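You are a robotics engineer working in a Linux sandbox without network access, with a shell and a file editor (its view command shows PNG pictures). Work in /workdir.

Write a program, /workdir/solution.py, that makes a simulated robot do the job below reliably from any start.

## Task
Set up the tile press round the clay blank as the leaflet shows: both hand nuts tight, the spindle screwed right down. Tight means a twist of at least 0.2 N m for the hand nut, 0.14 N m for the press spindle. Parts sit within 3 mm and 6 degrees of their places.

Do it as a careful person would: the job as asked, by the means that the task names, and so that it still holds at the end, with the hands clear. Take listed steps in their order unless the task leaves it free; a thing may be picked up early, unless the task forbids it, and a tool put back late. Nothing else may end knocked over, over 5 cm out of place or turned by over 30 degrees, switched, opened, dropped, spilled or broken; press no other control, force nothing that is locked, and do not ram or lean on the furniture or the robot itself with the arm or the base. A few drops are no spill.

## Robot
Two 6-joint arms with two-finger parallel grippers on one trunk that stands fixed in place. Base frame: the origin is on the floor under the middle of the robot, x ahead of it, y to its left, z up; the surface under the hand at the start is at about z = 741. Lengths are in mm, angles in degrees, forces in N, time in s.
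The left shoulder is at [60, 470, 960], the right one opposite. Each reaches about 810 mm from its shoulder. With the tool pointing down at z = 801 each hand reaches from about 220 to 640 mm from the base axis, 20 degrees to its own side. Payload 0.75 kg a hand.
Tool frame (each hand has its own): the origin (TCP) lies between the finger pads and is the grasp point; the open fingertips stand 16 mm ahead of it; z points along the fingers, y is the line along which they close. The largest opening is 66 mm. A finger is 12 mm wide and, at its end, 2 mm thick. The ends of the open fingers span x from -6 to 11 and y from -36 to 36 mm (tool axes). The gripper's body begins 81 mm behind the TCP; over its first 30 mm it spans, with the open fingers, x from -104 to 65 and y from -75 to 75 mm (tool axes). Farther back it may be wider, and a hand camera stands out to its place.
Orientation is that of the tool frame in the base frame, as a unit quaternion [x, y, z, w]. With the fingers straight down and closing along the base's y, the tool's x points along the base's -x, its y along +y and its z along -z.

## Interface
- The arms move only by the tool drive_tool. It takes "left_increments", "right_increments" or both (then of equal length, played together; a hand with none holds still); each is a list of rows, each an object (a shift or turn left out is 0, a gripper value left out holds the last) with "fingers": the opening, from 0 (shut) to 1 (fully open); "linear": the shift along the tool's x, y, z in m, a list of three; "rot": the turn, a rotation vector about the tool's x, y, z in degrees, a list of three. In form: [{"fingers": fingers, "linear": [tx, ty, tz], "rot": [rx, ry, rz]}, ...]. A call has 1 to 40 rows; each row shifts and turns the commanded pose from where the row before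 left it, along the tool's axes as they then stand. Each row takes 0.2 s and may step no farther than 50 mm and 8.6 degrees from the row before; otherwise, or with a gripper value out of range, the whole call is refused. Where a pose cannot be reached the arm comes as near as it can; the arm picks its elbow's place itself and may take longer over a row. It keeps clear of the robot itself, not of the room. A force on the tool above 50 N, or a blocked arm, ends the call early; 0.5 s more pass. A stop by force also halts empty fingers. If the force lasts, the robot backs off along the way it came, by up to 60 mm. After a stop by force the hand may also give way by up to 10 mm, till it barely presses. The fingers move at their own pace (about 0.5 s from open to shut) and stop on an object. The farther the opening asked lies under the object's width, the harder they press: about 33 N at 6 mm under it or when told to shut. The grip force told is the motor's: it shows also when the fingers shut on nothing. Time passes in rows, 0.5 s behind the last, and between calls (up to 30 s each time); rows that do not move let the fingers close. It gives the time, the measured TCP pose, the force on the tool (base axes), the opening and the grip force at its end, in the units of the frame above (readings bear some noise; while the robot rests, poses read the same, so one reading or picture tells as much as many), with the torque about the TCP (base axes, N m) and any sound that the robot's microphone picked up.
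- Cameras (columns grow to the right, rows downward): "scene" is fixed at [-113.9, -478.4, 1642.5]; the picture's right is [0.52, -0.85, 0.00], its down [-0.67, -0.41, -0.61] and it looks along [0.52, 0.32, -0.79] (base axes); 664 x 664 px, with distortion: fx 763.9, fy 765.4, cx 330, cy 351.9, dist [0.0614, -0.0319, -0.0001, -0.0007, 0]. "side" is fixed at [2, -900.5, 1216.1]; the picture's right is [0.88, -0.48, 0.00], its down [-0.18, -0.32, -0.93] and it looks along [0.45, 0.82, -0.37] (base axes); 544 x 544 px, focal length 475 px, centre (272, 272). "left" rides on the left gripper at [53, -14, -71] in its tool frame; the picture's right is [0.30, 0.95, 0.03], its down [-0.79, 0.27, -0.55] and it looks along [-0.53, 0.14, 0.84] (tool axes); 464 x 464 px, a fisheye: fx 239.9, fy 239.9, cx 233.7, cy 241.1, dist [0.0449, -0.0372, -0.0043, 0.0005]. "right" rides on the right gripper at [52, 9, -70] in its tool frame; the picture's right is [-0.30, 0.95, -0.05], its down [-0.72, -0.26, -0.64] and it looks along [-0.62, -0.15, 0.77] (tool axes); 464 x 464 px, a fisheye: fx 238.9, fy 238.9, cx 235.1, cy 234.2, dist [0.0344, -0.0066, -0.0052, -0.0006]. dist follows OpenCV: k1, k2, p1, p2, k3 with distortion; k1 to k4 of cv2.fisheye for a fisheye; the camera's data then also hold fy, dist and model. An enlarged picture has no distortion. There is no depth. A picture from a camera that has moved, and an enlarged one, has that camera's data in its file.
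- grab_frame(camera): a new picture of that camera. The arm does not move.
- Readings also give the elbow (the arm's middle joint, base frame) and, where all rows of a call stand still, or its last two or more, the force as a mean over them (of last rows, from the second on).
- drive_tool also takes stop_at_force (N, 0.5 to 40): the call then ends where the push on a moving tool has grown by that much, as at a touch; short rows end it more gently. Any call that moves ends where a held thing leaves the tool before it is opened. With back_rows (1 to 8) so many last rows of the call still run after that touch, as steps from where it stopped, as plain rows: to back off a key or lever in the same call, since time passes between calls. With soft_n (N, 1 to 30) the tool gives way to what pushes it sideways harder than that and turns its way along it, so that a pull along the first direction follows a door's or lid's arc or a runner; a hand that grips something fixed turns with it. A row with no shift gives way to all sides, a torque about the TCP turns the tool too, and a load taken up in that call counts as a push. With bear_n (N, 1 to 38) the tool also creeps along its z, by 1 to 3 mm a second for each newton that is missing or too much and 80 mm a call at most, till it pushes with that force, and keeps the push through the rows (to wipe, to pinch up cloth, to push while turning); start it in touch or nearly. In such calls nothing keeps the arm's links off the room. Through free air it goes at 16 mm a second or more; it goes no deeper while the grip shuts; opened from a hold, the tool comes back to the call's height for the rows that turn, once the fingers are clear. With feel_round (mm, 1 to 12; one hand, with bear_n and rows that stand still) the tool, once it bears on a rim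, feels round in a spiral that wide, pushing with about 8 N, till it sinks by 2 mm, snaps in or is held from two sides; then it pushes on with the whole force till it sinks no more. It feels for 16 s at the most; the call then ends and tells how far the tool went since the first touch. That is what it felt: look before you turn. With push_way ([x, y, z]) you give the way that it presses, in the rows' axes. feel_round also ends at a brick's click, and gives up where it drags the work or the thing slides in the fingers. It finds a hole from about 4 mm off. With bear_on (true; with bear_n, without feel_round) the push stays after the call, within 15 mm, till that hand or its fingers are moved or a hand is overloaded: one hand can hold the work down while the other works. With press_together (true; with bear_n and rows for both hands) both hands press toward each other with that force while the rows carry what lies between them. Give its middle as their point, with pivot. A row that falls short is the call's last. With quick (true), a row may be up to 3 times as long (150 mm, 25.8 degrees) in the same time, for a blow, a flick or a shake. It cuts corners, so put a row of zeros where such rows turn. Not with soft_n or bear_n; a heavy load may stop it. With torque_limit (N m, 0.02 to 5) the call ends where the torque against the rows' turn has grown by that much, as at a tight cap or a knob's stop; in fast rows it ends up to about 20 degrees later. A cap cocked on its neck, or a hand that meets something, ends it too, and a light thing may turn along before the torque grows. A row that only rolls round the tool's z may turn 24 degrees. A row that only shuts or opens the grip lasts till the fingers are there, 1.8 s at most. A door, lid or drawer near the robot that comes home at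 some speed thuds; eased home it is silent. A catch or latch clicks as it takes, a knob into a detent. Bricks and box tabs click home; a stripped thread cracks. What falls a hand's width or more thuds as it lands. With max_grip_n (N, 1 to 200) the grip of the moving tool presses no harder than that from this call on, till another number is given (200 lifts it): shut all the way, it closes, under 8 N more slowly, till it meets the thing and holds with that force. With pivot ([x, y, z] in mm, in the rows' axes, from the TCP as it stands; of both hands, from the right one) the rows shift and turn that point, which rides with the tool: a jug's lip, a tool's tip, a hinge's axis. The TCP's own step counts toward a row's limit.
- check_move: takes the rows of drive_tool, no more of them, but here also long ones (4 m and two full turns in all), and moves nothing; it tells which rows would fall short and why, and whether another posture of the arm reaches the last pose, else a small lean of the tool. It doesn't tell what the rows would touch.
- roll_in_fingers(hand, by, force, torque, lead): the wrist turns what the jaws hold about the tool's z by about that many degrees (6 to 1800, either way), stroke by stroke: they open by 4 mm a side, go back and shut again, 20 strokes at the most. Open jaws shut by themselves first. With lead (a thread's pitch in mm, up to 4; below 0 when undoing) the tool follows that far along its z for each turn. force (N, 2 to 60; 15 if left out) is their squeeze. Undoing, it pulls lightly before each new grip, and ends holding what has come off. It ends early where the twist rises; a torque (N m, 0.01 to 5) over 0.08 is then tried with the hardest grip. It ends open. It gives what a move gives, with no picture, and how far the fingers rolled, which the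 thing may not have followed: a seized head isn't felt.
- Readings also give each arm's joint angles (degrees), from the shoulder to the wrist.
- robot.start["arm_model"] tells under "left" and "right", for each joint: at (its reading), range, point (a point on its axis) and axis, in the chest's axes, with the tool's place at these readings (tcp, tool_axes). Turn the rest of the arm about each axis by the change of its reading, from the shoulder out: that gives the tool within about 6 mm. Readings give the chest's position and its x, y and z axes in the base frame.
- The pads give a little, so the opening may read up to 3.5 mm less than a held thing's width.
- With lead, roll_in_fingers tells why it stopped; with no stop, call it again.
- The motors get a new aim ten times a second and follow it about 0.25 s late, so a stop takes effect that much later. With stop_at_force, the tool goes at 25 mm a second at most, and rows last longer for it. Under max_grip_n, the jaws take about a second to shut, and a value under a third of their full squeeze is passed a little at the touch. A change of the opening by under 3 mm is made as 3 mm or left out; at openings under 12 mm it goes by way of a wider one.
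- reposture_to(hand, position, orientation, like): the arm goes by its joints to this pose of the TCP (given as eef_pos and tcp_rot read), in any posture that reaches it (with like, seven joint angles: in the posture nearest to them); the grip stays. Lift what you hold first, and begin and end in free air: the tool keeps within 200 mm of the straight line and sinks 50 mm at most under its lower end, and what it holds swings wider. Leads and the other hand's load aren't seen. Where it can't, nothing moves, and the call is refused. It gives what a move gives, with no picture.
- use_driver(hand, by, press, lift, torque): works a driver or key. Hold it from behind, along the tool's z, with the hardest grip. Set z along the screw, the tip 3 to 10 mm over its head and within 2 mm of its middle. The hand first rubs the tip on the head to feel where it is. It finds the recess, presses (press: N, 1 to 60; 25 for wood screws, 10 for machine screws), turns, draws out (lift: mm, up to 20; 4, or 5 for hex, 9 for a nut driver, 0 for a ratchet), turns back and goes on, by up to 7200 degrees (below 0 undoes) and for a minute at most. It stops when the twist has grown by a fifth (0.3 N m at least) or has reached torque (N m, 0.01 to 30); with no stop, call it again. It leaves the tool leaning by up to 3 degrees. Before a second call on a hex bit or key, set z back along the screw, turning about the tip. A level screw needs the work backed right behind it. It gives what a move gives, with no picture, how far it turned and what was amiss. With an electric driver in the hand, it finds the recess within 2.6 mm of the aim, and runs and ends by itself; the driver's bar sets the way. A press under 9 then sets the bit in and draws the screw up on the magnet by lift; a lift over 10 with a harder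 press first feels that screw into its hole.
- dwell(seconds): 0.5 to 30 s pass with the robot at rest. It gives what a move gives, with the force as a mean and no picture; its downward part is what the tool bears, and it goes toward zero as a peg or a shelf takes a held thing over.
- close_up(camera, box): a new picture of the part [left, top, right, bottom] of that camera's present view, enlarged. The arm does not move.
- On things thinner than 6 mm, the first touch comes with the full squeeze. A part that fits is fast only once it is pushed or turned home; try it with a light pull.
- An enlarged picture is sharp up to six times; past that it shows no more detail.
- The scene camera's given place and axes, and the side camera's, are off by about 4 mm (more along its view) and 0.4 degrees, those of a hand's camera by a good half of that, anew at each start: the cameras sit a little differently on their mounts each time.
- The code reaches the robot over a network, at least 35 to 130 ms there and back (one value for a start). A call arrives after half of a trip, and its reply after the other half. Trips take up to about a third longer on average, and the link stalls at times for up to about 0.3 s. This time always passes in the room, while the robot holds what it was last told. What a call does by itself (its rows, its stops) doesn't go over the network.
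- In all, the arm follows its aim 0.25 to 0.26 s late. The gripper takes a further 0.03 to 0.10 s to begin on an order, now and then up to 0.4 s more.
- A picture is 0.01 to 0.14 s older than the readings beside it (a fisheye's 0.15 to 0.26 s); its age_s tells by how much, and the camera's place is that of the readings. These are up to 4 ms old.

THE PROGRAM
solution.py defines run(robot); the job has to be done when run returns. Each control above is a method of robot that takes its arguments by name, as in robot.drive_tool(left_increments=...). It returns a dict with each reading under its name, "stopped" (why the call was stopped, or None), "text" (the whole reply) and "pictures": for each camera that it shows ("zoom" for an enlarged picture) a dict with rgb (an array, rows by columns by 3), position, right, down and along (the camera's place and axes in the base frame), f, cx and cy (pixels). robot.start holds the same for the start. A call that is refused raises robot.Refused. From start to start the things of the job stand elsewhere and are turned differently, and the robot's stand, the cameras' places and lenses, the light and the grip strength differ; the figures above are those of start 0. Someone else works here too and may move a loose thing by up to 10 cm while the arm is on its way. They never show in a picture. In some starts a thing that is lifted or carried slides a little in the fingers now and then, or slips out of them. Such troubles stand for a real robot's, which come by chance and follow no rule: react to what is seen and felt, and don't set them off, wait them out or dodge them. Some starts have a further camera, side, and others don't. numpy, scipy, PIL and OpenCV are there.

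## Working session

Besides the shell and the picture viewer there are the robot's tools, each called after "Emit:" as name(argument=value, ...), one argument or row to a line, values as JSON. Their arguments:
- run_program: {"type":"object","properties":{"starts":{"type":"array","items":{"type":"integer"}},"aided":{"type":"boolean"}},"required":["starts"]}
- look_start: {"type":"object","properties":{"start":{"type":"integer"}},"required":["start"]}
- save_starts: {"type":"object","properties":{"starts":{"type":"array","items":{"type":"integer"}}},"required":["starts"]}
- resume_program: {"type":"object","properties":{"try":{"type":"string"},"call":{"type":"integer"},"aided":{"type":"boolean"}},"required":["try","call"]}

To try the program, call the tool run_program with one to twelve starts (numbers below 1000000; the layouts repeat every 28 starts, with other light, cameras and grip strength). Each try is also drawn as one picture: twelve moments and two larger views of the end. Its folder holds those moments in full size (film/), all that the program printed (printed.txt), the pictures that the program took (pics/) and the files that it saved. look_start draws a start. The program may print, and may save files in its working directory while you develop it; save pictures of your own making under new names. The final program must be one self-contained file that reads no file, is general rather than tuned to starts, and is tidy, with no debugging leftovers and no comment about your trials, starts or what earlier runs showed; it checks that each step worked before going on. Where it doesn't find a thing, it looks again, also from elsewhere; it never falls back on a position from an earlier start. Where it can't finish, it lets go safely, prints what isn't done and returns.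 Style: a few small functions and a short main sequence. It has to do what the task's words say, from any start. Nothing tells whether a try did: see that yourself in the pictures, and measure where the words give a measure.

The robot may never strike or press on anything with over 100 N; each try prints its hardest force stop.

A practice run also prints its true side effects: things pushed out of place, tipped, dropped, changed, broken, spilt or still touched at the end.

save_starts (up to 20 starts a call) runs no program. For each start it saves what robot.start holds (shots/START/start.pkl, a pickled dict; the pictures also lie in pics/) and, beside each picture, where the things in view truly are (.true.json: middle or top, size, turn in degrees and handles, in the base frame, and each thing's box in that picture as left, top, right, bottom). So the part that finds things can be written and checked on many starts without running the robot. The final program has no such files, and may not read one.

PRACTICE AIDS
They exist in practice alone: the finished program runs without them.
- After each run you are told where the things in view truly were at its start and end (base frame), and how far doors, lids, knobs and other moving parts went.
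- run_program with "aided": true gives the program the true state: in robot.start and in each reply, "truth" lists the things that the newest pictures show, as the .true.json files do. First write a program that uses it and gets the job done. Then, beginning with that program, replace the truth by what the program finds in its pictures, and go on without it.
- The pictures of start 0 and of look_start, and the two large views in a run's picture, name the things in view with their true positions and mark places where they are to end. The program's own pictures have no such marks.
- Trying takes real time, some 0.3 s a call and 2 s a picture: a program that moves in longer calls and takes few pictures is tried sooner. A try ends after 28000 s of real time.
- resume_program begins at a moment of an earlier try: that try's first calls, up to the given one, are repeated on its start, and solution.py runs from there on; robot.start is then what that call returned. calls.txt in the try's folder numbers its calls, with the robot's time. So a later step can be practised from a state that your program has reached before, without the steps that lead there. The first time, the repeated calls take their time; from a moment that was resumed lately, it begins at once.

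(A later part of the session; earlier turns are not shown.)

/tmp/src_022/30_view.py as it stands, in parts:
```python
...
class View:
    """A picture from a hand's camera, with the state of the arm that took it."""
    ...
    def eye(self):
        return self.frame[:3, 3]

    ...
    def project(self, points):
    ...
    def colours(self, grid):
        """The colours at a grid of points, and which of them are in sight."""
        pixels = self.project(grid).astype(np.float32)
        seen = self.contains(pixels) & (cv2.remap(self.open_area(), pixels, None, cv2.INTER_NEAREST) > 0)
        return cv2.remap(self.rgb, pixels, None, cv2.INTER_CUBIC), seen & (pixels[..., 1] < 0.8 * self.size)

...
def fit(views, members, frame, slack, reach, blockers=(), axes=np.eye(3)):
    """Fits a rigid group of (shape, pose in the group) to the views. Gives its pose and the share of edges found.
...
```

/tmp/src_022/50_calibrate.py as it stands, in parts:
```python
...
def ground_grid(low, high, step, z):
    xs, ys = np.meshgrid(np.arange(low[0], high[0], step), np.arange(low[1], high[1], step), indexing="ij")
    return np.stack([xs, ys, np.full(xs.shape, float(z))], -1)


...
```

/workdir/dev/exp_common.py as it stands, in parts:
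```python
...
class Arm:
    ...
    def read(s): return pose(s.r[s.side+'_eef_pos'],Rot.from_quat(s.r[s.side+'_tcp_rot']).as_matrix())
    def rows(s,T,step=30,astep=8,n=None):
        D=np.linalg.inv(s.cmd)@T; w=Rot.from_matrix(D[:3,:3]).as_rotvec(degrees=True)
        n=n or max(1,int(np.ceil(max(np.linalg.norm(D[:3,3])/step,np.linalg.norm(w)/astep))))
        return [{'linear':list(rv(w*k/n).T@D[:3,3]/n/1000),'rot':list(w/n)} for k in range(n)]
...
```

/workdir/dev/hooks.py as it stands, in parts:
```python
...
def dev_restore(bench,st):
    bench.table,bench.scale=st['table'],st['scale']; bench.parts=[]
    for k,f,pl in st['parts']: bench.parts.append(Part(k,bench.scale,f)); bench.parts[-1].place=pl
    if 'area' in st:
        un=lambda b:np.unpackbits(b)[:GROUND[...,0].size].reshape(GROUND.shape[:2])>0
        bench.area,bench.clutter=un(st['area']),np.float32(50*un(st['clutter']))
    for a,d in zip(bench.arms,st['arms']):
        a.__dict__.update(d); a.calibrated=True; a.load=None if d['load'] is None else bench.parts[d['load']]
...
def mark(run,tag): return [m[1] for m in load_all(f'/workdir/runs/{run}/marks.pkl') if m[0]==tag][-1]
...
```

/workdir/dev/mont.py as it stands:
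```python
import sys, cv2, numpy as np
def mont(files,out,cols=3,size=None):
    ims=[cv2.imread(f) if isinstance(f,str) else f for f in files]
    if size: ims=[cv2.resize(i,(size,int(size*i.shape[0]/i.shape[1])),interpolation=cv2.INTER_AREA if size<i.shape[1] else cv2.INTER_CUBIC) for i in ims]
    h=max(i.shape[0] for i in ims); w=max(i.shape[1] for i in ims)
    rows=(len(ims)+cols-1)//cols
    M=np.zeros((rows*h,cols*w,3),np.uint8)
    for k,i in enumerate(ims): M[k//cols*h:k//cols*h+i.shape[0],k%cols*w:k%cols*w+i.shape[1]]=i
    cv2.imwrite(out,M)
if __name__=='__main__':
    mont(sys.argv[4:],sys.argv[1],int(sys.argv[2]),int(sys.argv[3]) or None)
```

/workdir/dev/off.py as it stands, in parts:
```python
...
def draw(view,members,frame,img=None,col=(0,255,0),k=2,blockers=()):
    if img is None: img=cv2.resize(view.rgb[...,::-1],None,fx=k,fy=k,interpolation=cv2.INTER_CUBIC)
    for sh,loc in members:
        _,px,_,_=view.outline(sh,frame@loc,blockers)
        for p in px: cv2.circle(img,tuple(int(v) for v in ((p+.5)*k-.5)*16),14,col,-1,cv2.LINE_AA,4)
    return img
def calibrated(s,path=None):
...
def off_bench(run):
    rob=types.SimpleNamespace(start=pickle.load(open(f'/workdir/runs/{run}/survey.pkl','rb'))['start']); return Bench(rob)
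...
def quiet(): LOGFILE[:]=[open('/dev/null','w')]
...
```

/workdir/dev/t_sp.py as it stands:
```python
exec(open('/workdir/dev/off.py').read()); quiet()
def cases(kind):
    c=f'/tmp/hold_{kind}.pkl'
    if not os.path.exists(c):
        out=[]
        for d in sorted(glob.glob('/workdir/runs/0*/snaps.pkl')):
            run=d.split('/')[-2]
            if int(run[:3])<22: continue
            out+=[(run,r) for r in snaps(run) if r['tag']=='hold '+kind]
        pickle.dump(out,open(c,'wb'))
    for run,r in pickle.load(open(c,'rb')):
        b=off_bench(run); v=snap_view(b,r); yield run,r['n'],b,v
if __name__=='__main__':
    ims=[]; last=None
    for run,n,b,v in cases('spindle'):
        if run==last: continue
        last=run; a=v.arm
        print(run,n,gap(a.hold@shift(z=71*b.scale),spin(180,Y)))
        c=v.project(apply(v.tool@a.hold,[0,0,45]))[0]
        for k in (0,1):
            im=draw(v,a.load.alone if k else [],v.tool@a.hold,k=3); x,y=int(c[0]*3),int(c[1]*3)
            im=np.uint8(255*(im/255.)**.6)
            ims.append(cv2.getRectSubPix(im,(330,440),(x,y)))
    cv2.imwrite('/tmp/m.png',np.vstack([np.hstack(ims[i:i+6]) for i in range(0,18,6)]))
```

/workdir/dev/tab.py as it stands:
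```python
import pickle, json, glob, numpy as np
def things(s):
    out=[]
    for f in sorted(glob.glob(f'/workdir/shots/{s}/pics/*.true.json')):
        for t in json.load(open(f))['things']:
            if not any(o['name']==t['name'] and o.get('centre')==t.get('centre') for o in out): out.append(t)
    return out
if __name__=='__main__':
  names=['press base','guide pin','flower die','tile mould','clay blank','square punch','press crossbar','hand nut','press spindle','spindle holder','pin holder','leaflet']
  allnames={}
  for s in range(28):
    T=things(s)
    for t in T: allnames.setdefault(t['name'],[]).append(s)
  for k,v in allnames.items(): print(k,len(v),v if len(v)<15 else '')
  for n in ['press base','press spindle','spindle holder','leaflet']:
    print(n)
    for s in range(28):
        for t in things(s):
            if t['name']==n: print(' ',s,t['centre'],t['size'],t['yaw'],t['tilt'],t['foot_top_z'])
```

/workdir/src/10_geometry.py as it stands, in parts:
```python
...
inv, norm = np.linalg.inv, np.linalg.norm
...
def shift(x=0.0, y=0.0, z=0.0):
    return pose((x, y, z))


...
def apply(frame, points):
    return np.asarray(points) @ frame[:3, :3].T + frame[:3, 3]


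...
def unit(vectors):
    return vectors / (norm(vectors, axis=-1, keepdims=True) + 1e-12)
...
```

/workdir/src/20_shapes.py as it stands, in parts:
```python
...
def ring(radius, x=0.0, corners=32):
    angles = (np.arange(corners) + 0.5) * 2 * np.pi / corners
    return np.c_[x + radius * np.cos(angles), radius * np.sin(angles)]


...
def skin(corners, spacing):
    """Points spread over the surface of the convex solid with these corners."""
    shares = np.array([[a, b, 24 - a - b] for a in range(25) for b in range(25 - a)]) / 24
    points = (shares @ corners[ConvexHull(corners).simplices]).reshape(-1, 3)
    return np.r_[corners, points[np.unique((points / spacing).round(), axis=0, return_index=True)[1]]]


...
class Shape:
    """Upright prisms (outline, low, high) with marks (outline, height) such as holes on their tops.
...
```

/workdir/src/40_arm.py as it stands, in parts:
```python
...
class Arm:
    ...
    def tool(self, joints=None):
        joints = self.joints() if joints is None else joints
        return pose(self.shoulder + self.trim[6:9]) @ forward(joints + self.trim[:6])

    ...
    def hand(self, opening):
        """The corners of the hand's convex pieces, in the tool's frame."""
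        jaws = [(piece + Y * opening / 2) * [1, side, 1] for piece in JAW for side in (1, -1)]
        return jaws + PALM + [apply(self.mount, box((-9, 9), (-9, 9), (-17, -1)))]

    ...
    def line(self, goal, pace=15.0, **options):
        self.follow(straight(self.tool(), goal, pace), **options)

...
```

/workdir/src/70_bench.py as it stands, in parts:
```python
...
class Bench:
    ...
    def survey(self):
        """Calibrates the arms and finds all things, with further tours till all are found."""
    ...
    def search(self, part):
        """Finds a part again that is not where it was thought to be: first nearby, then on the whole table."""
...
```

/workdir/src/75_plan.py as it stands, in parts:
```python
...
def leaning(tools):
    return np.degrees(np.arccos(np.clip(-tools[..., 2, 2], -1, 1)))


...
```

View /tmp/m.png

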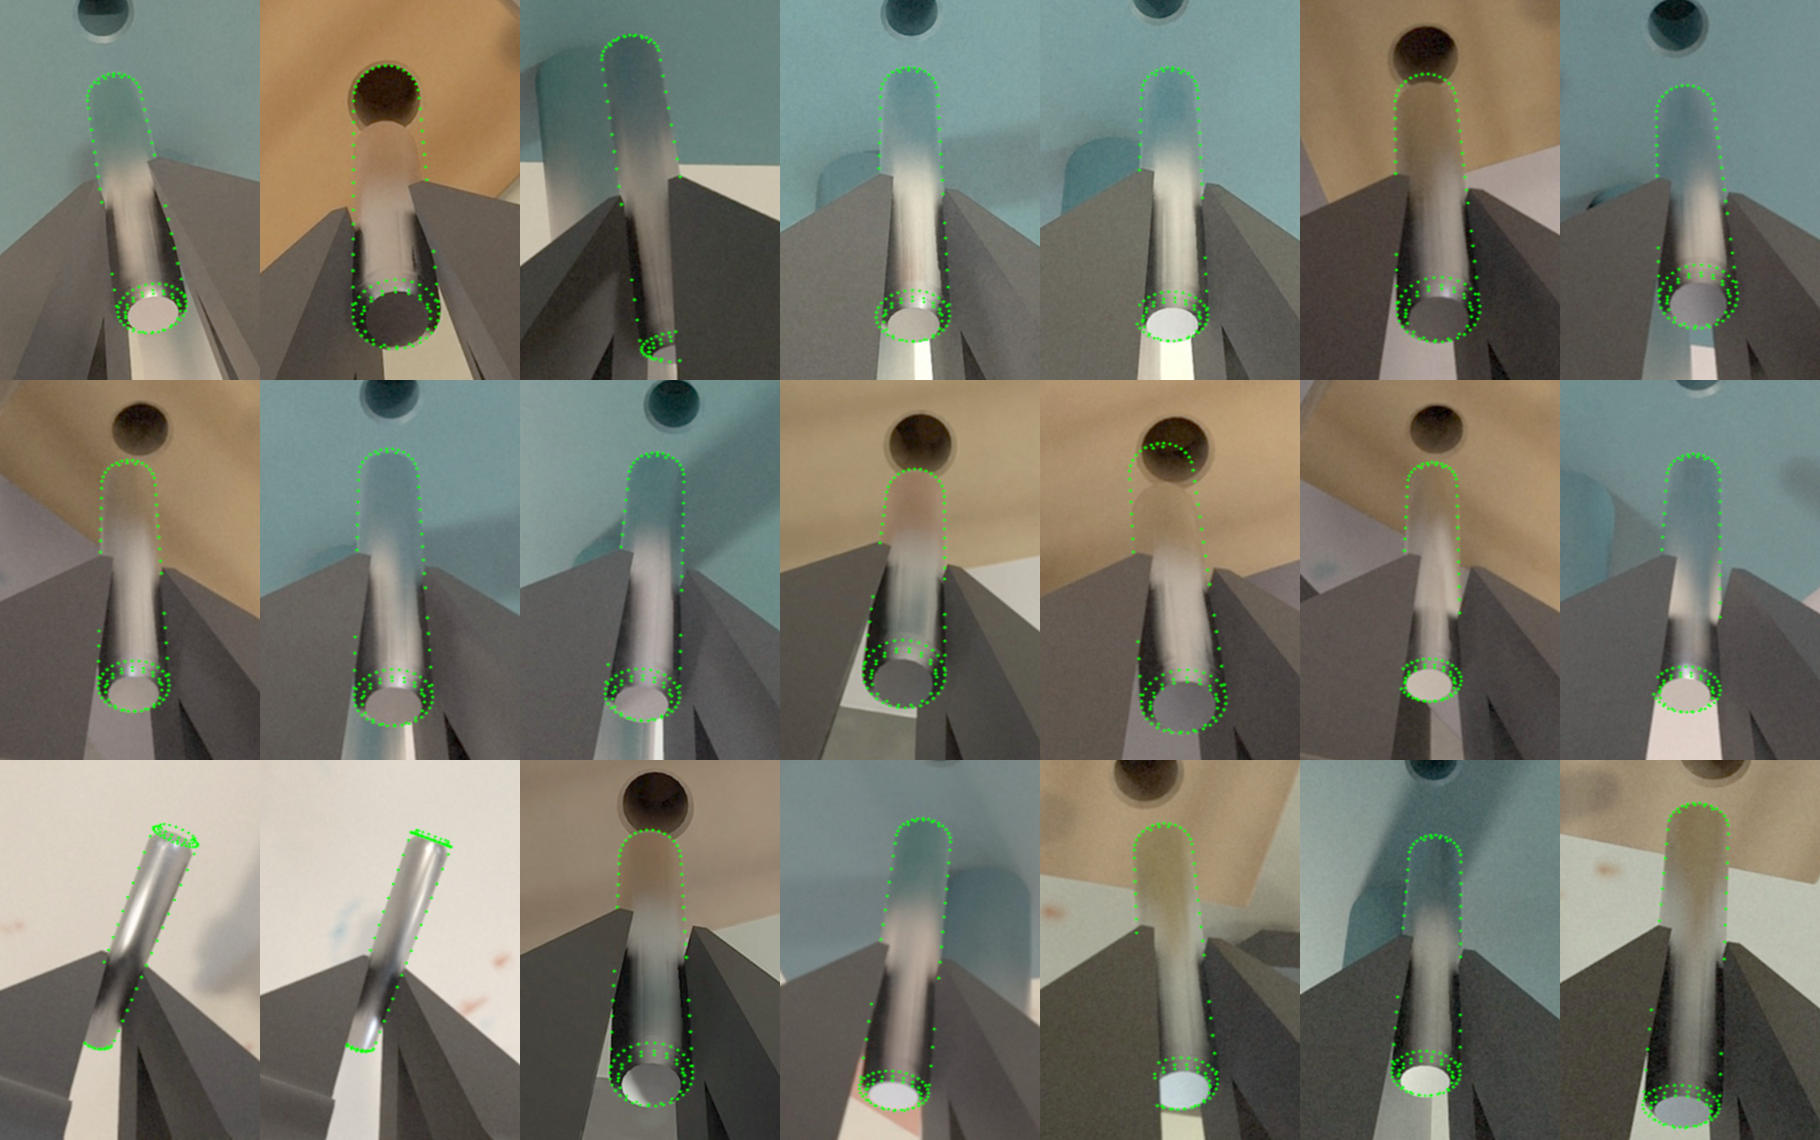

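```bash
cd /workdir && cat > dev/t_pin.py <<'E'
__name__='x'; exec(open('/workdir/dev/t_sp.py').read())
C=[c for c in cases('pin')][1::2]; print(len(C))
P=dict(r0=3.0,z0=0,z1=1.5,r1=4,z2=44,r2=3.0,z3=46)
def shape(P,s):
    g=types.SimpleNamespace(**P)
    return Shape(s,[(ring(g.r0, corners=16), g.z0, g.z1+.5), (ring(g.r1), g.z1, g.z2), (ring(g.r2), g.z3-.8, g.z3)])
def total(P,frames,upd=False):
    sh={}; t=[]
    for i,(run,n,b,v) in enumerate(C):
        if run not in sh: sh[run]=shape(P,b.scale)
        c=shift(z=28*b.scale)
        f,s=fit([v],[(sh[run],inv(c))],frames[i]@c,(.7,.4,.3,.8,.5,1.5),1.2,axes=v.tool[:3,:3]); t.append(s)
        if upd: frames[i]=f@inv(c)
    return np.mean(t)
frames=[v.tool@v.arm.hold for *_,v in C]
for step in (.8,.5,.3):
    print(total(P,frames,True)); best=total(P,frames)
    for k in P:
        for d in (step,-step):
            for _ in range(3):
                Q=P|{k:P[k]+d*(.3 if k[0]=='r' else 1)}; s=total(Q,frames)
                if s>best: P,best=Q,s
                else: break
    print(round(best,3),{k:round(v,2) for k,v in P.items()},flush=True)
ims=[]
for (run,n,b,v),f in zip(C,frames):
    c=v.project(apply(f,[0,0,27]))[0]; k=1.6
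    im=draw(v,[(shape(P,b.scale),np.eye(4))],f,k=k); im=np.uint8(255*(im/255.)**.6); ims.append(cv2.getRectSubPix(im,(200,480),(int(c[0]*k),int(c[1]*k))))
cv2.imwrite('/tmp/m.png',np.vstack([np.hstack(ims[i:i+9]) for i in range(0,18,9)]))
E
time python3 dev/t_pin.py
```

```text
35
0.5184616985565282
0.579 {'r0': 3.24, 'z0': 0, 'z1': 0.7, 'r1': 4, 'z2': 44.8, 'r2': 2.76, 'z3': 46}
0.5793008802362839
0.588 {'r0': 3.39, 'z0': -0.5, 'z1': 0.2, 'r1': 4, 'z2': 44.8, 'r2': 2.91, 'z3': 46}
0.5880758016771442
0.591 {'r0': 3.39, 'z0': -0.8, 'z1': -0.1, 'r1': 4, 'z2': 44.8, 'r2': 2.91, 'z3': 46}
real	0m57.127s
user	0m54.848s
sys	0m1.159s
```

View /tmp/m.png

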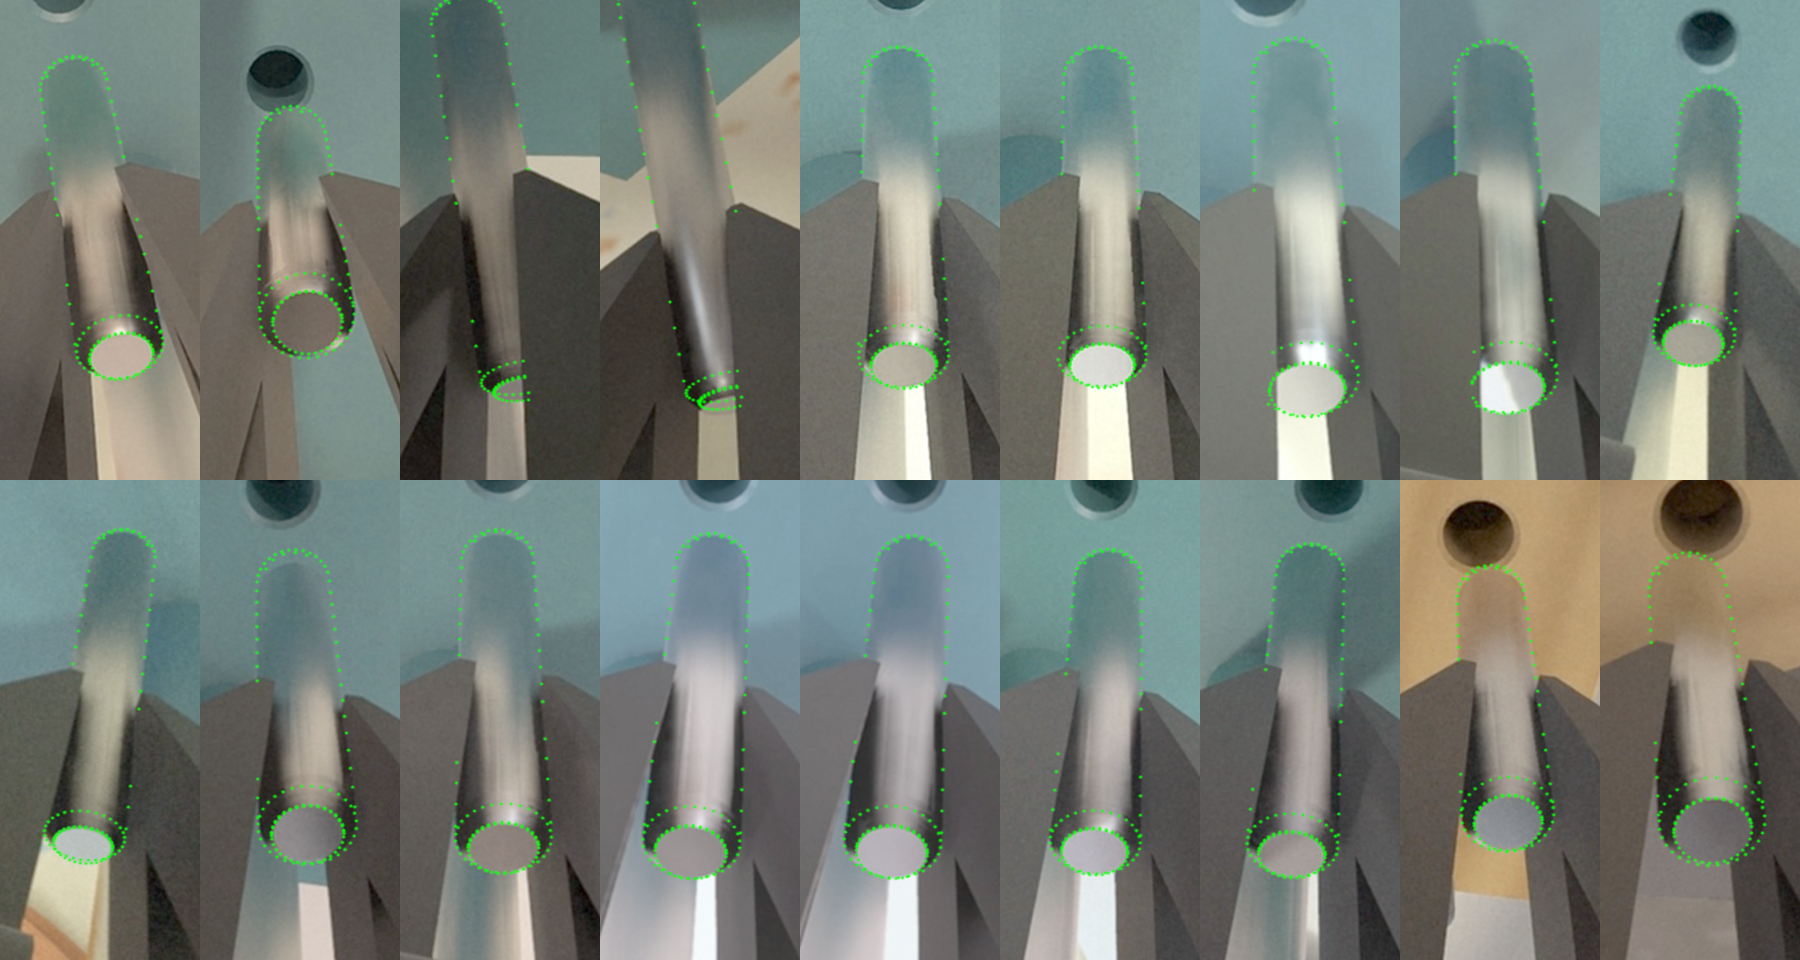

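```bash
cd /workdir && cat dev/x_guard.py | head -40; grep -l 'check' runs/*/calls.txt; cat runs/023*/printed.txt | head -40 | cut -c1-220
```

```text
def run(robot):
    bench=Bench(robot); dev_begin(bench); rng=np.random.default_rng(1); out=[]
    for a in bench.arms[::-1]: bench.travel(a,a.rest_pose())
    a=bench.arms[0]
    for T in (shift(420,60,930)@spin(0)@spin(35,Y)@DOWN, shift(330,330,900)@spin(45)@spin(35,Y)@DOWN):
        bench.travel(a,T); snap('trunk',a.look())
    for arm in bench.arms:
        bench.travel(arm,shift(400,150*arm.sign,900)@DOWN); n=0
        while n<220:
            T=shift(rng.uniform(200,380),arm.sign*rng.uniform(-150,500),rng.uniform(755,900))@spin(rng.uniform(-90,90))@spin(-rng.uniform(0,60),Y)@DOWN@spin(rng.uniform(0,360))
            if arm.leeway(T)<3: continue
            n+=1; m=inv(arm.aim)@T; rows=[]; prev=arm.aim
            for f in arm.route(arm.aim,T)[1:][::-4][::-1]:
                m=inv(prev)@f; prev=f; rows.append({'linear':(m[:3,3]/1000).tolist(),'rot':turn_vector(m).tolist()})
            r=robot.check_move(**{arm.side+'_increments':rows}); out.append((arm.side,T,arm.solve(T),len(rows),r['text']))
    pickle.dump(out,open('guard.pkl','wb')); print({k:v for k,v in r.items()})
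runs/023_start9/calls.txt
{'stopped': None, 'text': 'every row is in reach', 'every row is in reach': '', 'truth': [{'name': 'press base', 'centre': [518.0, 22.0, 799.0], 'size': [198.0, 99.0, 124.0], 'yaw': -91.0, 'tilt': 0, 'foot_top_z': [737.0
```

```bash
cd /workdir && cat > /tmp/t.py <<'E'
exec(open('/workdir/dev/off.py').read()); quiet()
arms,views,st,tz=calibrated(6,'/workdir/runs/025_start6/survey.pkl')
ims=[]
for z in (tz,800,830,860):
    grid=ground_grid((0,-620),(330,620),1.5,z); tot=0;w=1e-9
    for v in views:
        rgb,seen=v.colours(grid); s=(unit(v.eye-grid)[...,2].clip(0)**4*seen)[...,None]; tot=tot+rgb*s; w=w+s
    im=np.uint8(255*((tot/w)/255)**.55)[...,::-1].copy()
    for x in (150,190): cv2.line(im,(0,int(x/1.5)),(30,int(x/1.5)),(0,255,0),1);cv2.line(im,(400,int(x/1.5)),(430,int(x/1.5)),(0,255,0),1)
    ims.append(im)
cv2.imwrite('/tmp/m.png',np.vstack([np.hstack(ims[:2]),np.hstack(ims[2:]),cv2.resize(np.hstack([np.uint8(255*(views[k].rgb[...,::-1]/255)**.55) for k in (2,4,5,11)]),(1654,413))]))
E
python3 /tmp/t.py
```

```text
Traceback (most recent call last):
  File "/tmp/t.py", line 2, in <module>
    arms,views,st,tz=calibrated(6,'/workdir/runs/025_start6/survey.pkl')
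                     ~~~~~~~~~~^^^^^^^^^^^^^^^^^^^^^^^^^^^^^^^^^^^^^^^^^
  File "<string>", line 24, in calibrated
IndexError: list index out of range
```

View /tmp/m.png

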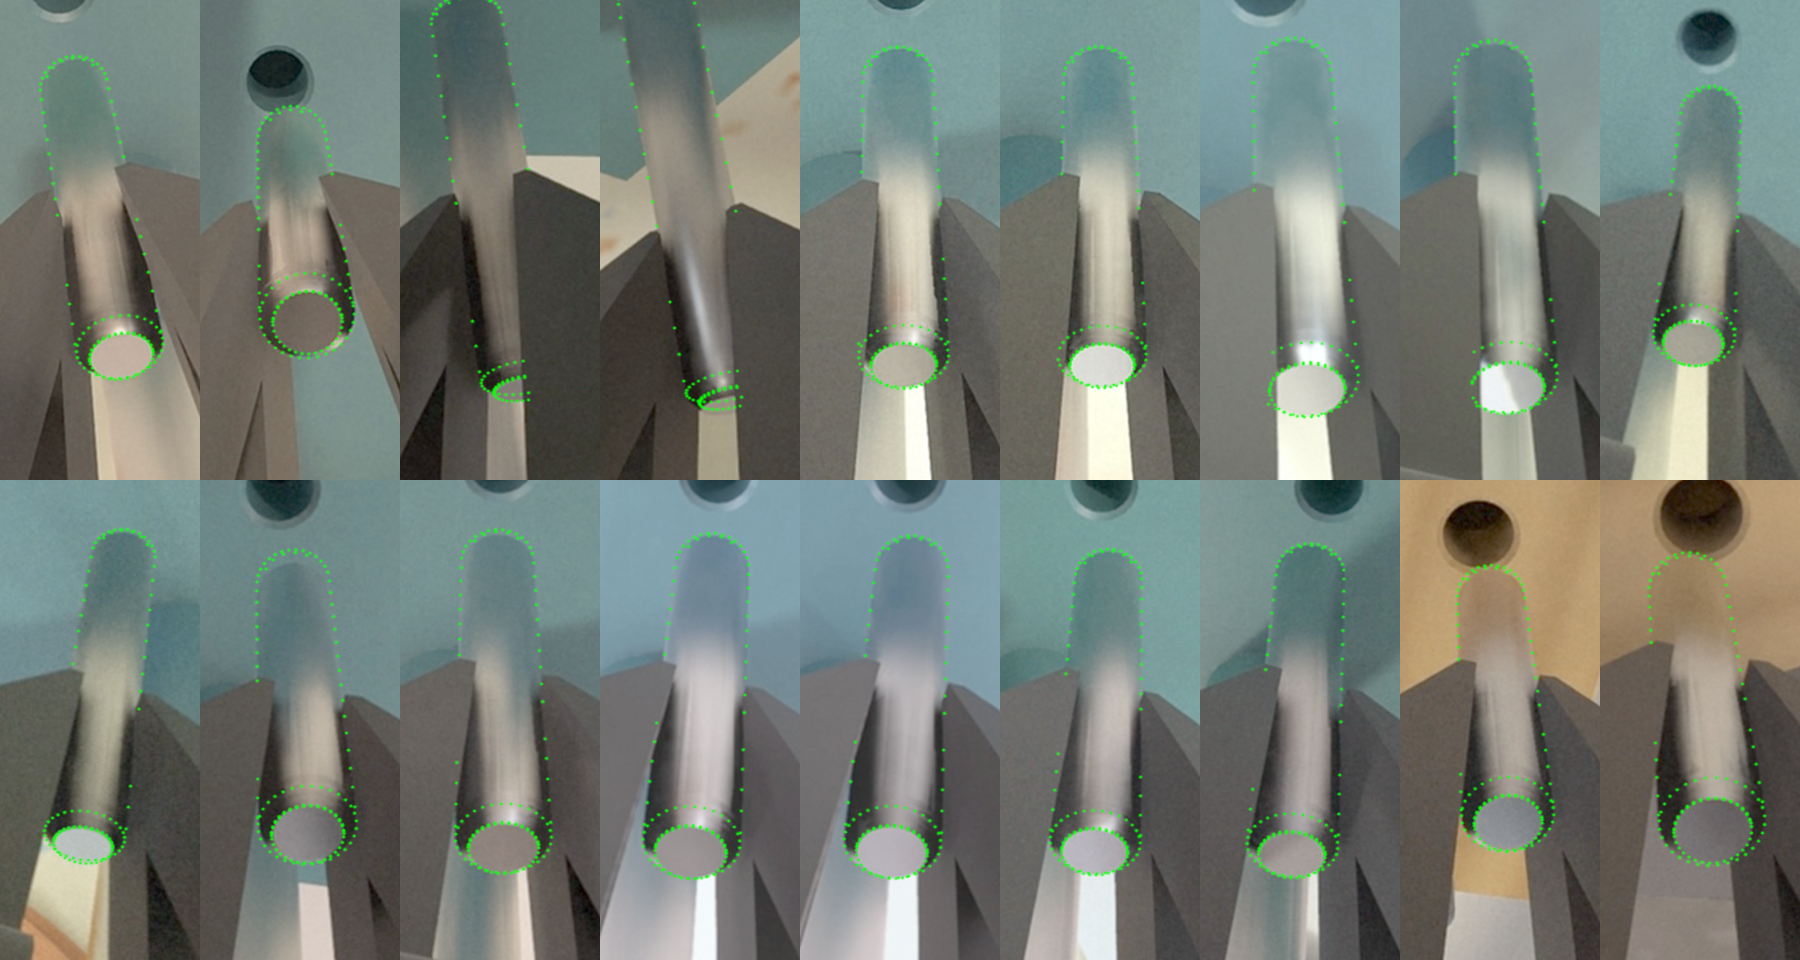

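```bash
cd /workdir && cat >> dev/off.py <<'E'
def survey_views(run):
    b=off_bench(run); dev_restore(b,mark(run,'survey')); views=[]
    for r in pickle.load(open(f'/workdir/runs/{run}/survey.pkl','rb'))['views']:
        a=b.arms[r['side']=='right']; v=View(a,r['pic']); v.joints,v.opening=r['joints'],r['opening']; v.frame=a.tool(v.joints)@a.mount; views.append(v)
    return b,views
E
sed -i "s|^arms,views,st,tz=.*|b,views=survey_views('025_start6'); tz=b.table|" /tmp/t.py; python3 /tmp/t.py; python3 - <<'E'
import pickle,collections,re
exec(open('/workdir/dev/off.py').read())
G=pickle.load(open('/workdir/runs/023_start9/guard.pkl','rb'))
print(collections.Counter(re.sub(r'[\d.]+','N',g[4])[:150] for g in G).most_common(8))
E
```

```text
[('every row is in reach', 345), ("left hand would fall short: row N (row N: the arm would meet the robot's body; short by N mm and N degrees; no clear posture reaches the last pose fro", 46), ("right hand would fall short: row N (row N: the arm would meet the robot's body; short by N mm and N degrees; no clear posture reaches the last pose fr", 33), ("right hand would fall short: row N, N (row N: the arm would meet the robot's body; short by N mm and N degrees; no clear posture reaches the last pose", 8), ("right hand would fall short: row N, N, N (row N: the arm would meet the robot's body; short by N mm and N degrees; no clear posture reaches the last p", 3), ("left hand would fall short: row N, N (row N: the arm would meet the robot's body; short by N mm and N degrees; no clear posture reaches the last pose ", 2), ("left hand would fall short: row N, N, N (row N: the arm would meet the robot's body; short by N mm and N degrees; no clear posture reaches the last po", 1), ("right hand would fall short: row N, N, N, N, N (row N: the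 arm would meet the robot's body; short by N mm and N degrees; no clear posture reaches the ", 1)]
```

View /tmp/m.png

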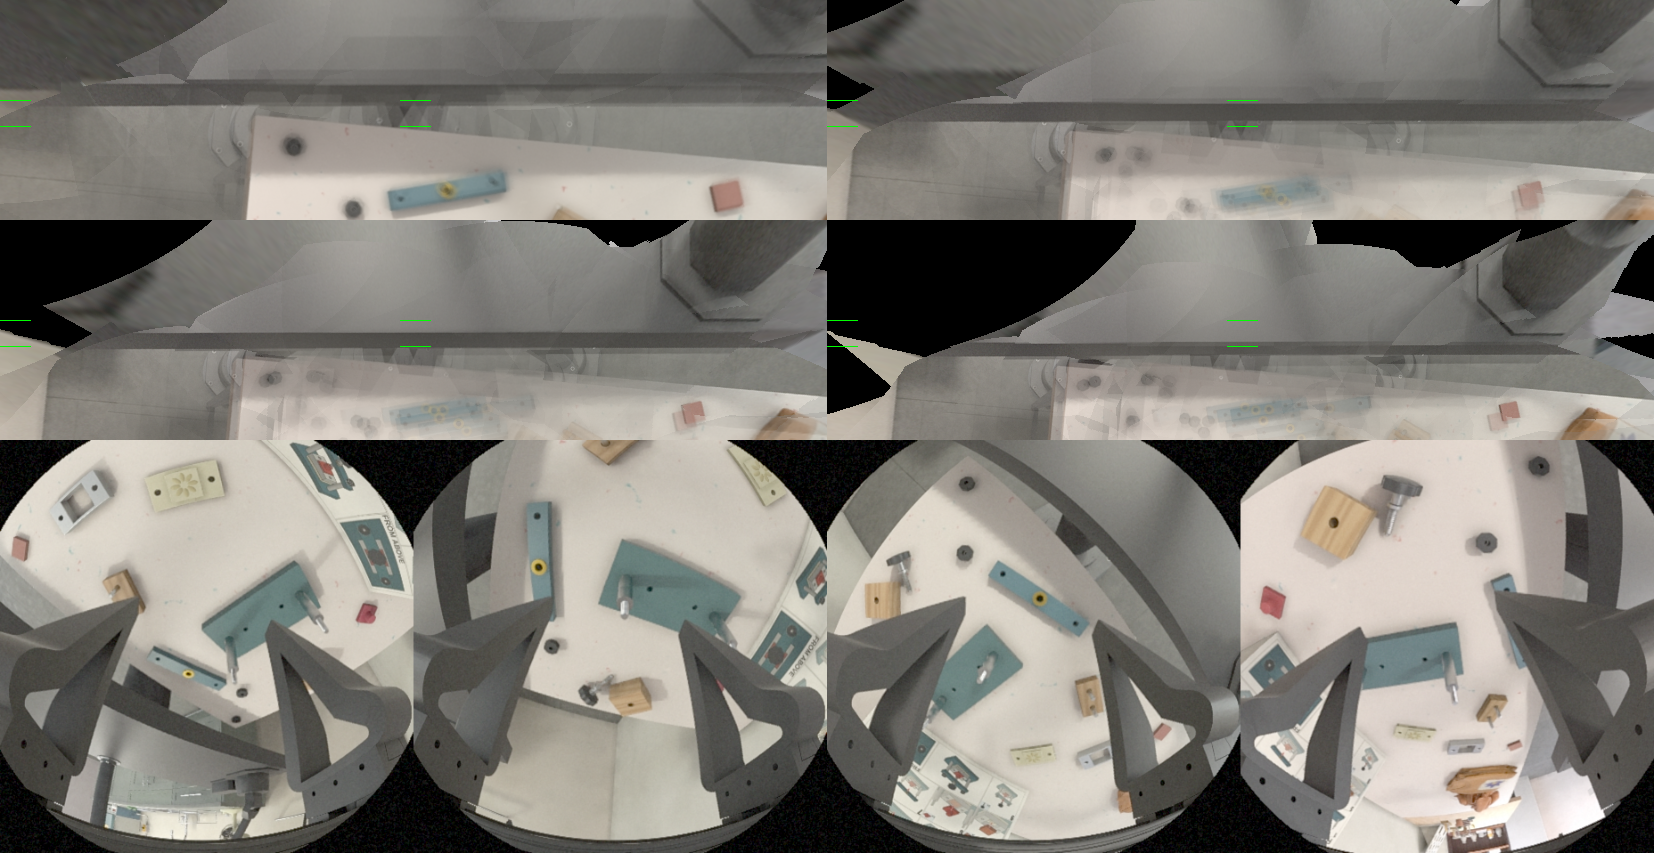

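```bash
cd /workdir && python3 - <<'E'
import pickle,collections,re
exec(open('/workdir/dev/off.py').read())
G=pickle.load(open('/workdir/runs/023_start9/guard.pkl','rb')); b=off_bench('022_start9')
print([g[4] for g in G if 'meet' in g[4]][0])
H={a.side:a.hand(66) for a in b.arms}; rows=[]
for side,T,j,n,t in G:
    pcs=[apply(T,skin(p,11)) for p in H[side]]
    def d(p,X0=180,Z0=835):
        a,c=p[:,0]-X0,p[:,2]-Z0; return np.where((a>0)&(c>0),np.hypot(a,c),np.maximum(a,c)).min()
    ds=[d(p) for p in pcs]; m=re.search(r'short by ([\d.]+) mm',t)
    rows.append((min(ds),int(np.argmin(ds)),float(m[1]) if m else 0,'no clear' in t,T[:3,3].round(),round(leaning(T)),pcs[int(np.argmin(ds))][:,2].min().round()))
rows.sort(key=lambda r:r[0])
print(''.join('X' if r[2] else '.' for r in rows))
for r in rows:
    if -12<r[0]<14 or (r[2]>0)!=(r[0]<0): print(round(r[0],1),*r[1:])
E
```

```text
left hand would fall short: row 5 (row 5: the arm would meet the robot's body; short by 41.0 mm and 27.0 degrees; no clear posture reaches the last pose from here)
XXXXXXXXXXXXXXXXXXXXXXXXXXXXXXXXXXXXXXXXXXXXXXXX.XXXXXXXXXXXXXXXXXXXXXXX..XXXXXXX.X.XX.XX.XX.X.X....X.X............................X.......X...X......X.........................X.......X...............................................................................................................................................................................................................................................................
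-21.3 6 0 False [321. -97. 779.] 51 785.0
-11.7 6 0 False [335. 149. 836.] 59 801.0
-11.5 4 0 False [ 281. -454.  763.] 37 781.0
-11.3 3 21.0 True [ 221. -268.  790.] 4 824.0
-11.2 6 10.0 True [246.   3. 770.] 20 824.0
-10.1 0 21.0 True [ 220. -187.  820.] 28 796.0
-10.0 5 6.0 True [ 318. -459.  767.] 57 792.0
-9.9 0 13.0 True [208. -80. 830.] 17 804.0
-9.7 2 16.0 True [ 217. -204.  842.] 53 816.0
-9.6 1 14.0 True [ 207. -380.  831.] 10 813.0
-8.5 7 0 False [254. 102. 779.] 52 791.0
-8.1 0 9.0 True [228. 142. 842.] 45 807.0
-8.1 4 0 False [281. 451. 765.] 58 756.0
-8.1 4 10.0 True [ 291. -434.  830.] 53 818.0
-8.1 7 8.0 True [ 215. -155.  760.] 3 827.0
-7.9 2 0 False [215.  53. 792.] 22 827.0
-7.3 6 10.0 True [326. -66. 810.] 40 812.0
-7.0 2 10.0 True [239. 240. 832.] 35 828.0
-6.9 4 0 False [255.  76. 783.] 48 807.0
-6.7 2 13.0 True [209.  98. 845.] 57 816.0
-6.0 1 4.0 True [208.   1. 836.] 12 813.0
-5.9 7 0 False [ 232. -104.  766.] 5 829.0
-4.9 2 3.0 True [229. 137. 819.] 23 830.0
-4.8 6 0 False [ 290. -152.  760.] 16 823.0
-4.5 3 4.0 True [224. 123. 798.] 14 831.0
-3.5 0 0 False [215. 149. 836.] 2 818.0
-3.3 4 0 False [238. 356. 795.] 31 825.0
-2.9 4 0 False [ 266. -213.  756.] 44 795.0
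-2.6 0 0 False [224. 101. 804.] 25 793.0
-2.1 3 4.0 True [ 222. -340.  802.] 18 833.0
-1.6 0 0 False [ 215. -150.  850.] 40 814.0
-1.4 0 4.0 True [ 210. -381.  837.] 3 820.0
-1.4 0 0 False [ 216. -182.  850.] 42 818.0
-1.1 6 0 False [262. -66. 799.] 30 834.0
-1.1 0 0 False [227. -83. 807.] 4 788.0
-1.0 7 0 False [245.  20. 757.] 2 822.0
0.6 1 0 False [ 208. -264.  862.] 52 827.0
0.9 2 0 False [ 227. -119.  818.] 29 822.0
1.3 7 0 False [231. 165. 810.] 30 836.0
1.5 2 0 False [ 236. -145.  792.] 22 804.0
1.7 0 0 False [ 204. -149.  854.] 10 837.0
1.8 2 0 False [248. 478. 813.] 25 821.0
2.0 4 0 False [285. 370. 848.] 52 837.0
2.1 3 0 False [241. 155. 805.] 14 831.0
2.3 4 0 False [259.  36. 757.] 7 834.0
2.9 4 0 False [ 284. -191.  840.] 48 838.0
3.5 4 0 False [262. 461. 837.] 55 831.0
3.6 0 0 False [206. -29. 853.] 10 833.0
4.0 0 0 False [ 231. -215.  843.] 30 811.0
4.2 1 0 False [207. 194. 822.] 38 822.0
4.4 1 0 False [ 228. -207.  818.] 15 793.0
4.6 7 0 False [258. 150. 806.] 47 806.0
4.6 7 0 False [286. 449. 792.] 59 786.0
5.3 1 0 False [219. 143. 818.] 25 805.0
5.7 0 0 False [ 224. -191.  840.] 31 812.0
6.1 6 0 False [304. 100. 768.] 49 777.0
6.3 6 0 False [346. -12. 767.] 36 800.0
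6.7 3 0 False [240. 117. 823.] 17 842.0
7.2 6 0 False [246. -74. 794.] 22 842.0
7.5 7 0 False [279. 375. 789.] 43 810.0
8.0 1 23.0 True [ 215. -470.  835.] 34 826.0
8.2 4 0 False [281. 389. 774.] 24 818.0
8.3 7 0 False [257. 318. 760.] 3 824.0
8.8 3 0 False [236. 160. 811.] 15 834.0
9.3 4 0 False [268. -29. 790.] 40 829.0
9.7 0 0 False [239. 120. 822.] 19 805.0
10.1 3 0 False [ 219. -369.  877.] 58 845.0
10.4 2 0 False [235.   8. 827.] 29 842.0
10.4 2 44.0 True [214. 476. 833.] 32 837.0
10.6 3 0 False [ 253. -160.  791.] 19 825.0
10.6 1 0 False [219. 328. 804.] 8 792.0
10.8 4 0 False [261. -28. 852.] 59 846.0
11.8 2 9.0 True [251. 474. 784.] 7 816.0
11.9 1 0 False [234. -26. 821.] 30 809.0
11.9 6 0 False [225. 126. 833.] 36 847.0
12.0 0 0 False [ 207. -284.  850.] 40 826.0
12.4 1 0 False [243. 265. 831.] 13 808.0
12.8 3 0 False [ 253. -156.  841.] 34 842.0
13.4 6 0 False [278. -33. 760.] 5 848.0
13.5 0 13.0 True [229. 418. 817.] 16 807.0
24.3 3 32.0 True [ 243. -434.  877.] 47 858.0
25.7 3 40.0 True [236. 492. 865.] 38 860.0
```

```bash
cd /workdir && grep -h -B4 -A1 'held thing left' runs/0{19,20,21,22,24,25}*/log.txt | grep -v snap | cut -c1-140
```

```text
1199 curve 102 98.88 [0.13 0.14 0.43] 18.5 -140.0 [853.0, 868.0] 
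1200 curve 104 101.11 [0.14 0.14 0.45] 18.1 -141.0 [853.0, 868.0] 
1201 curve 106 102.49 [0.14 0.13 0.48] 17.8 -141.0 [853.0, 868.0] 
1202 curve 108 104.92 [ 0.1  -0.28  0.11] 13.0 -140.0 [853.0, 868.0] 
1203 curve 110 108.1 [-0.06 -0.03  0.02] 0.0 -13.0 [853.0, 868.0] row 1 (left hand): the held thing left the tool
1204 curve 112 109.51 [-0.1  -0.05  0.02] 0.0 -13.0 [853.0, 868.0] 
--
244 locate die 0.72 [ 0.03  0.05 -0.22 -0.1   0.   -0.05]
244 pick die off [ 0.71  0.32  0.51 -0.22 -0.27 -0.09]
246 gripped 51.2 52.21 32.6
248 TROUBLE the left arm was stopped: stopped in row 6 (left hand): the held thing left the tool; the commanded pose is now the measured one
248    TRUTH flower die [569.0, 38.0, 751.0] 97.0 0 [745.0, 757.0] {}
--
121 locate mould 0.75 [0.06 0.17 0.27 0.02 0.   0.05]
121 pick mould off [ 0.24  0.34 -0.9   0.07  0.14 -0.12]
122 gripped 52.1 52.58 33.0
124 TROUBLE the left arm was stopped: stopped in row 7 (left hand): the held thing left the tool; the commanded pose is now the measured one
124    TRUTH tile mould [464.0, 252.0, 757.0] 4.0 0 [747.0, 766.0] {}
--
681 pick crossbar off [ 1.66  1.95  2.67  0.53 -0.51 -0.2 ]
682 gripped 29.8 30.04 33.0
685 hold crossbar 0.92 [-0.05 -0.26  0.01 -0.09 -0.08  0.03] 0.92 [-0.06 -0.25  0.03 -0.14 -0.1   0.03]
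688 TROUBLE the right arm was stopped: stopped in row 9 (right hand): the held thing left the tool; the commanded pose is now the measured o
688    TRUTH press crossbar [390.0, -67.0, 756.0] -90.0 0 [747.0, 765.0] {}
--
1004 pick spindle off [-0.01 -0.31  1.63 -0.08  0.02 -0.51]
1006 gripped 45.9 47.46 32.7
1009 hold spindle 0.52 [-0.63  0.2   0.05  0.   -0.28 -0.03] 0.59 [-1.41  0.22  0.84 -0.01 -0.44 -0.09]
1013 TROUBLE the right arm was stopped: stopped in row 13 (right hand): the held thing left the tool; the commanded pose is now the measured
1013    TRUTH press spindle [384.0, -66.0, 753.0] 46.0 73 [716.0, 790.0] {}
--
225 locate punch 0.73 [-0.43 -0.36  0.42 -0.1  -0.04 -0.06]
225 pick punch off [-0.67 -1.05 -0.67 -0.5   0.2   0.04]
226 gripped 19.2 20.59 30.2
229 TROUBLE the right arm was stopped: stopped in row 7 (right hand): the held thing left the tool; the commanded pose is now the measured o
244 search punch 170 0.82
--
307 gripped 40.1 40.25 3.3
310 hold clay 0.67 [ 0.24  0.18 -0.43 -0.19 -0.05  0.13] 0.8 [ 0.5   0.09 -0.91 -0.07  2.21  0.18]
310 OVER pin holder
313 TROUBLE the left arm was stopped: stopped in row 8 (left hand): the held thing left the tool; the commanded pose is now the measured one
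320 hold clay 0.01 [ 0.    0.    0.    0.   -0.   -0.07] 0.02 [ 8.55 -0.    5.37  0.01 11.14 -0.06]
--
456 locate clay 0.68 [ 0.05  0.18 -0.13 -0.01 -0.04  0.05]
456 pick clay off [ 0.8   0.6   2.1   0.01 -0.35 -0.04]
458 gripped 42.3 42.39 3.5
460 TROUBLE the right arm was stopped: stopped in row 7 (right hand): the held thing left the tool; the commanded pose is now the measured o
460    TRUTH clay blank [354.0, -137.0, 752.0] -16.0 0 [746.0, 757.0] {}
--
532    lower [ 0.42  0.76 -1.34  0.2  -0.28  0.08]
533    lower [-1.32  0.82 -1.18  0.17  0.19  0.09]
535    lower [ 0.26  0.94  0.66  0.06 -0.2   0.21]
537 TROUBLE the right arm was stopped: stopped in row 1 (right hand): the held thing left the tool; the commanded pose is now the measured o
537    TRUTH clay blank [388.0, -184.0, 774.0] -139.0 0 [769.0, 779.0] {}
--
468 pick clay off [-0.63  0.37 -0.5  -0.23 -0.02 -0.17]
470 gripped 39.4 39.76 4.0
473 hold clay 0.67 [-0.56  0.16 -0.26 -0.03 -0.33 -0.03] 0.77 [-0.48  0.29 -0.9  -0.79 -1.13 -0.14]
476 TROUBLE the left arm was stopped: stopped in row 6 (left hand): the held thing left the tool; the commanded pose is now the measured one
476    TRUTH clay blank [379.0, -23.0, 743.0] 110.0 0 [738.0, 748.0] {}
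```

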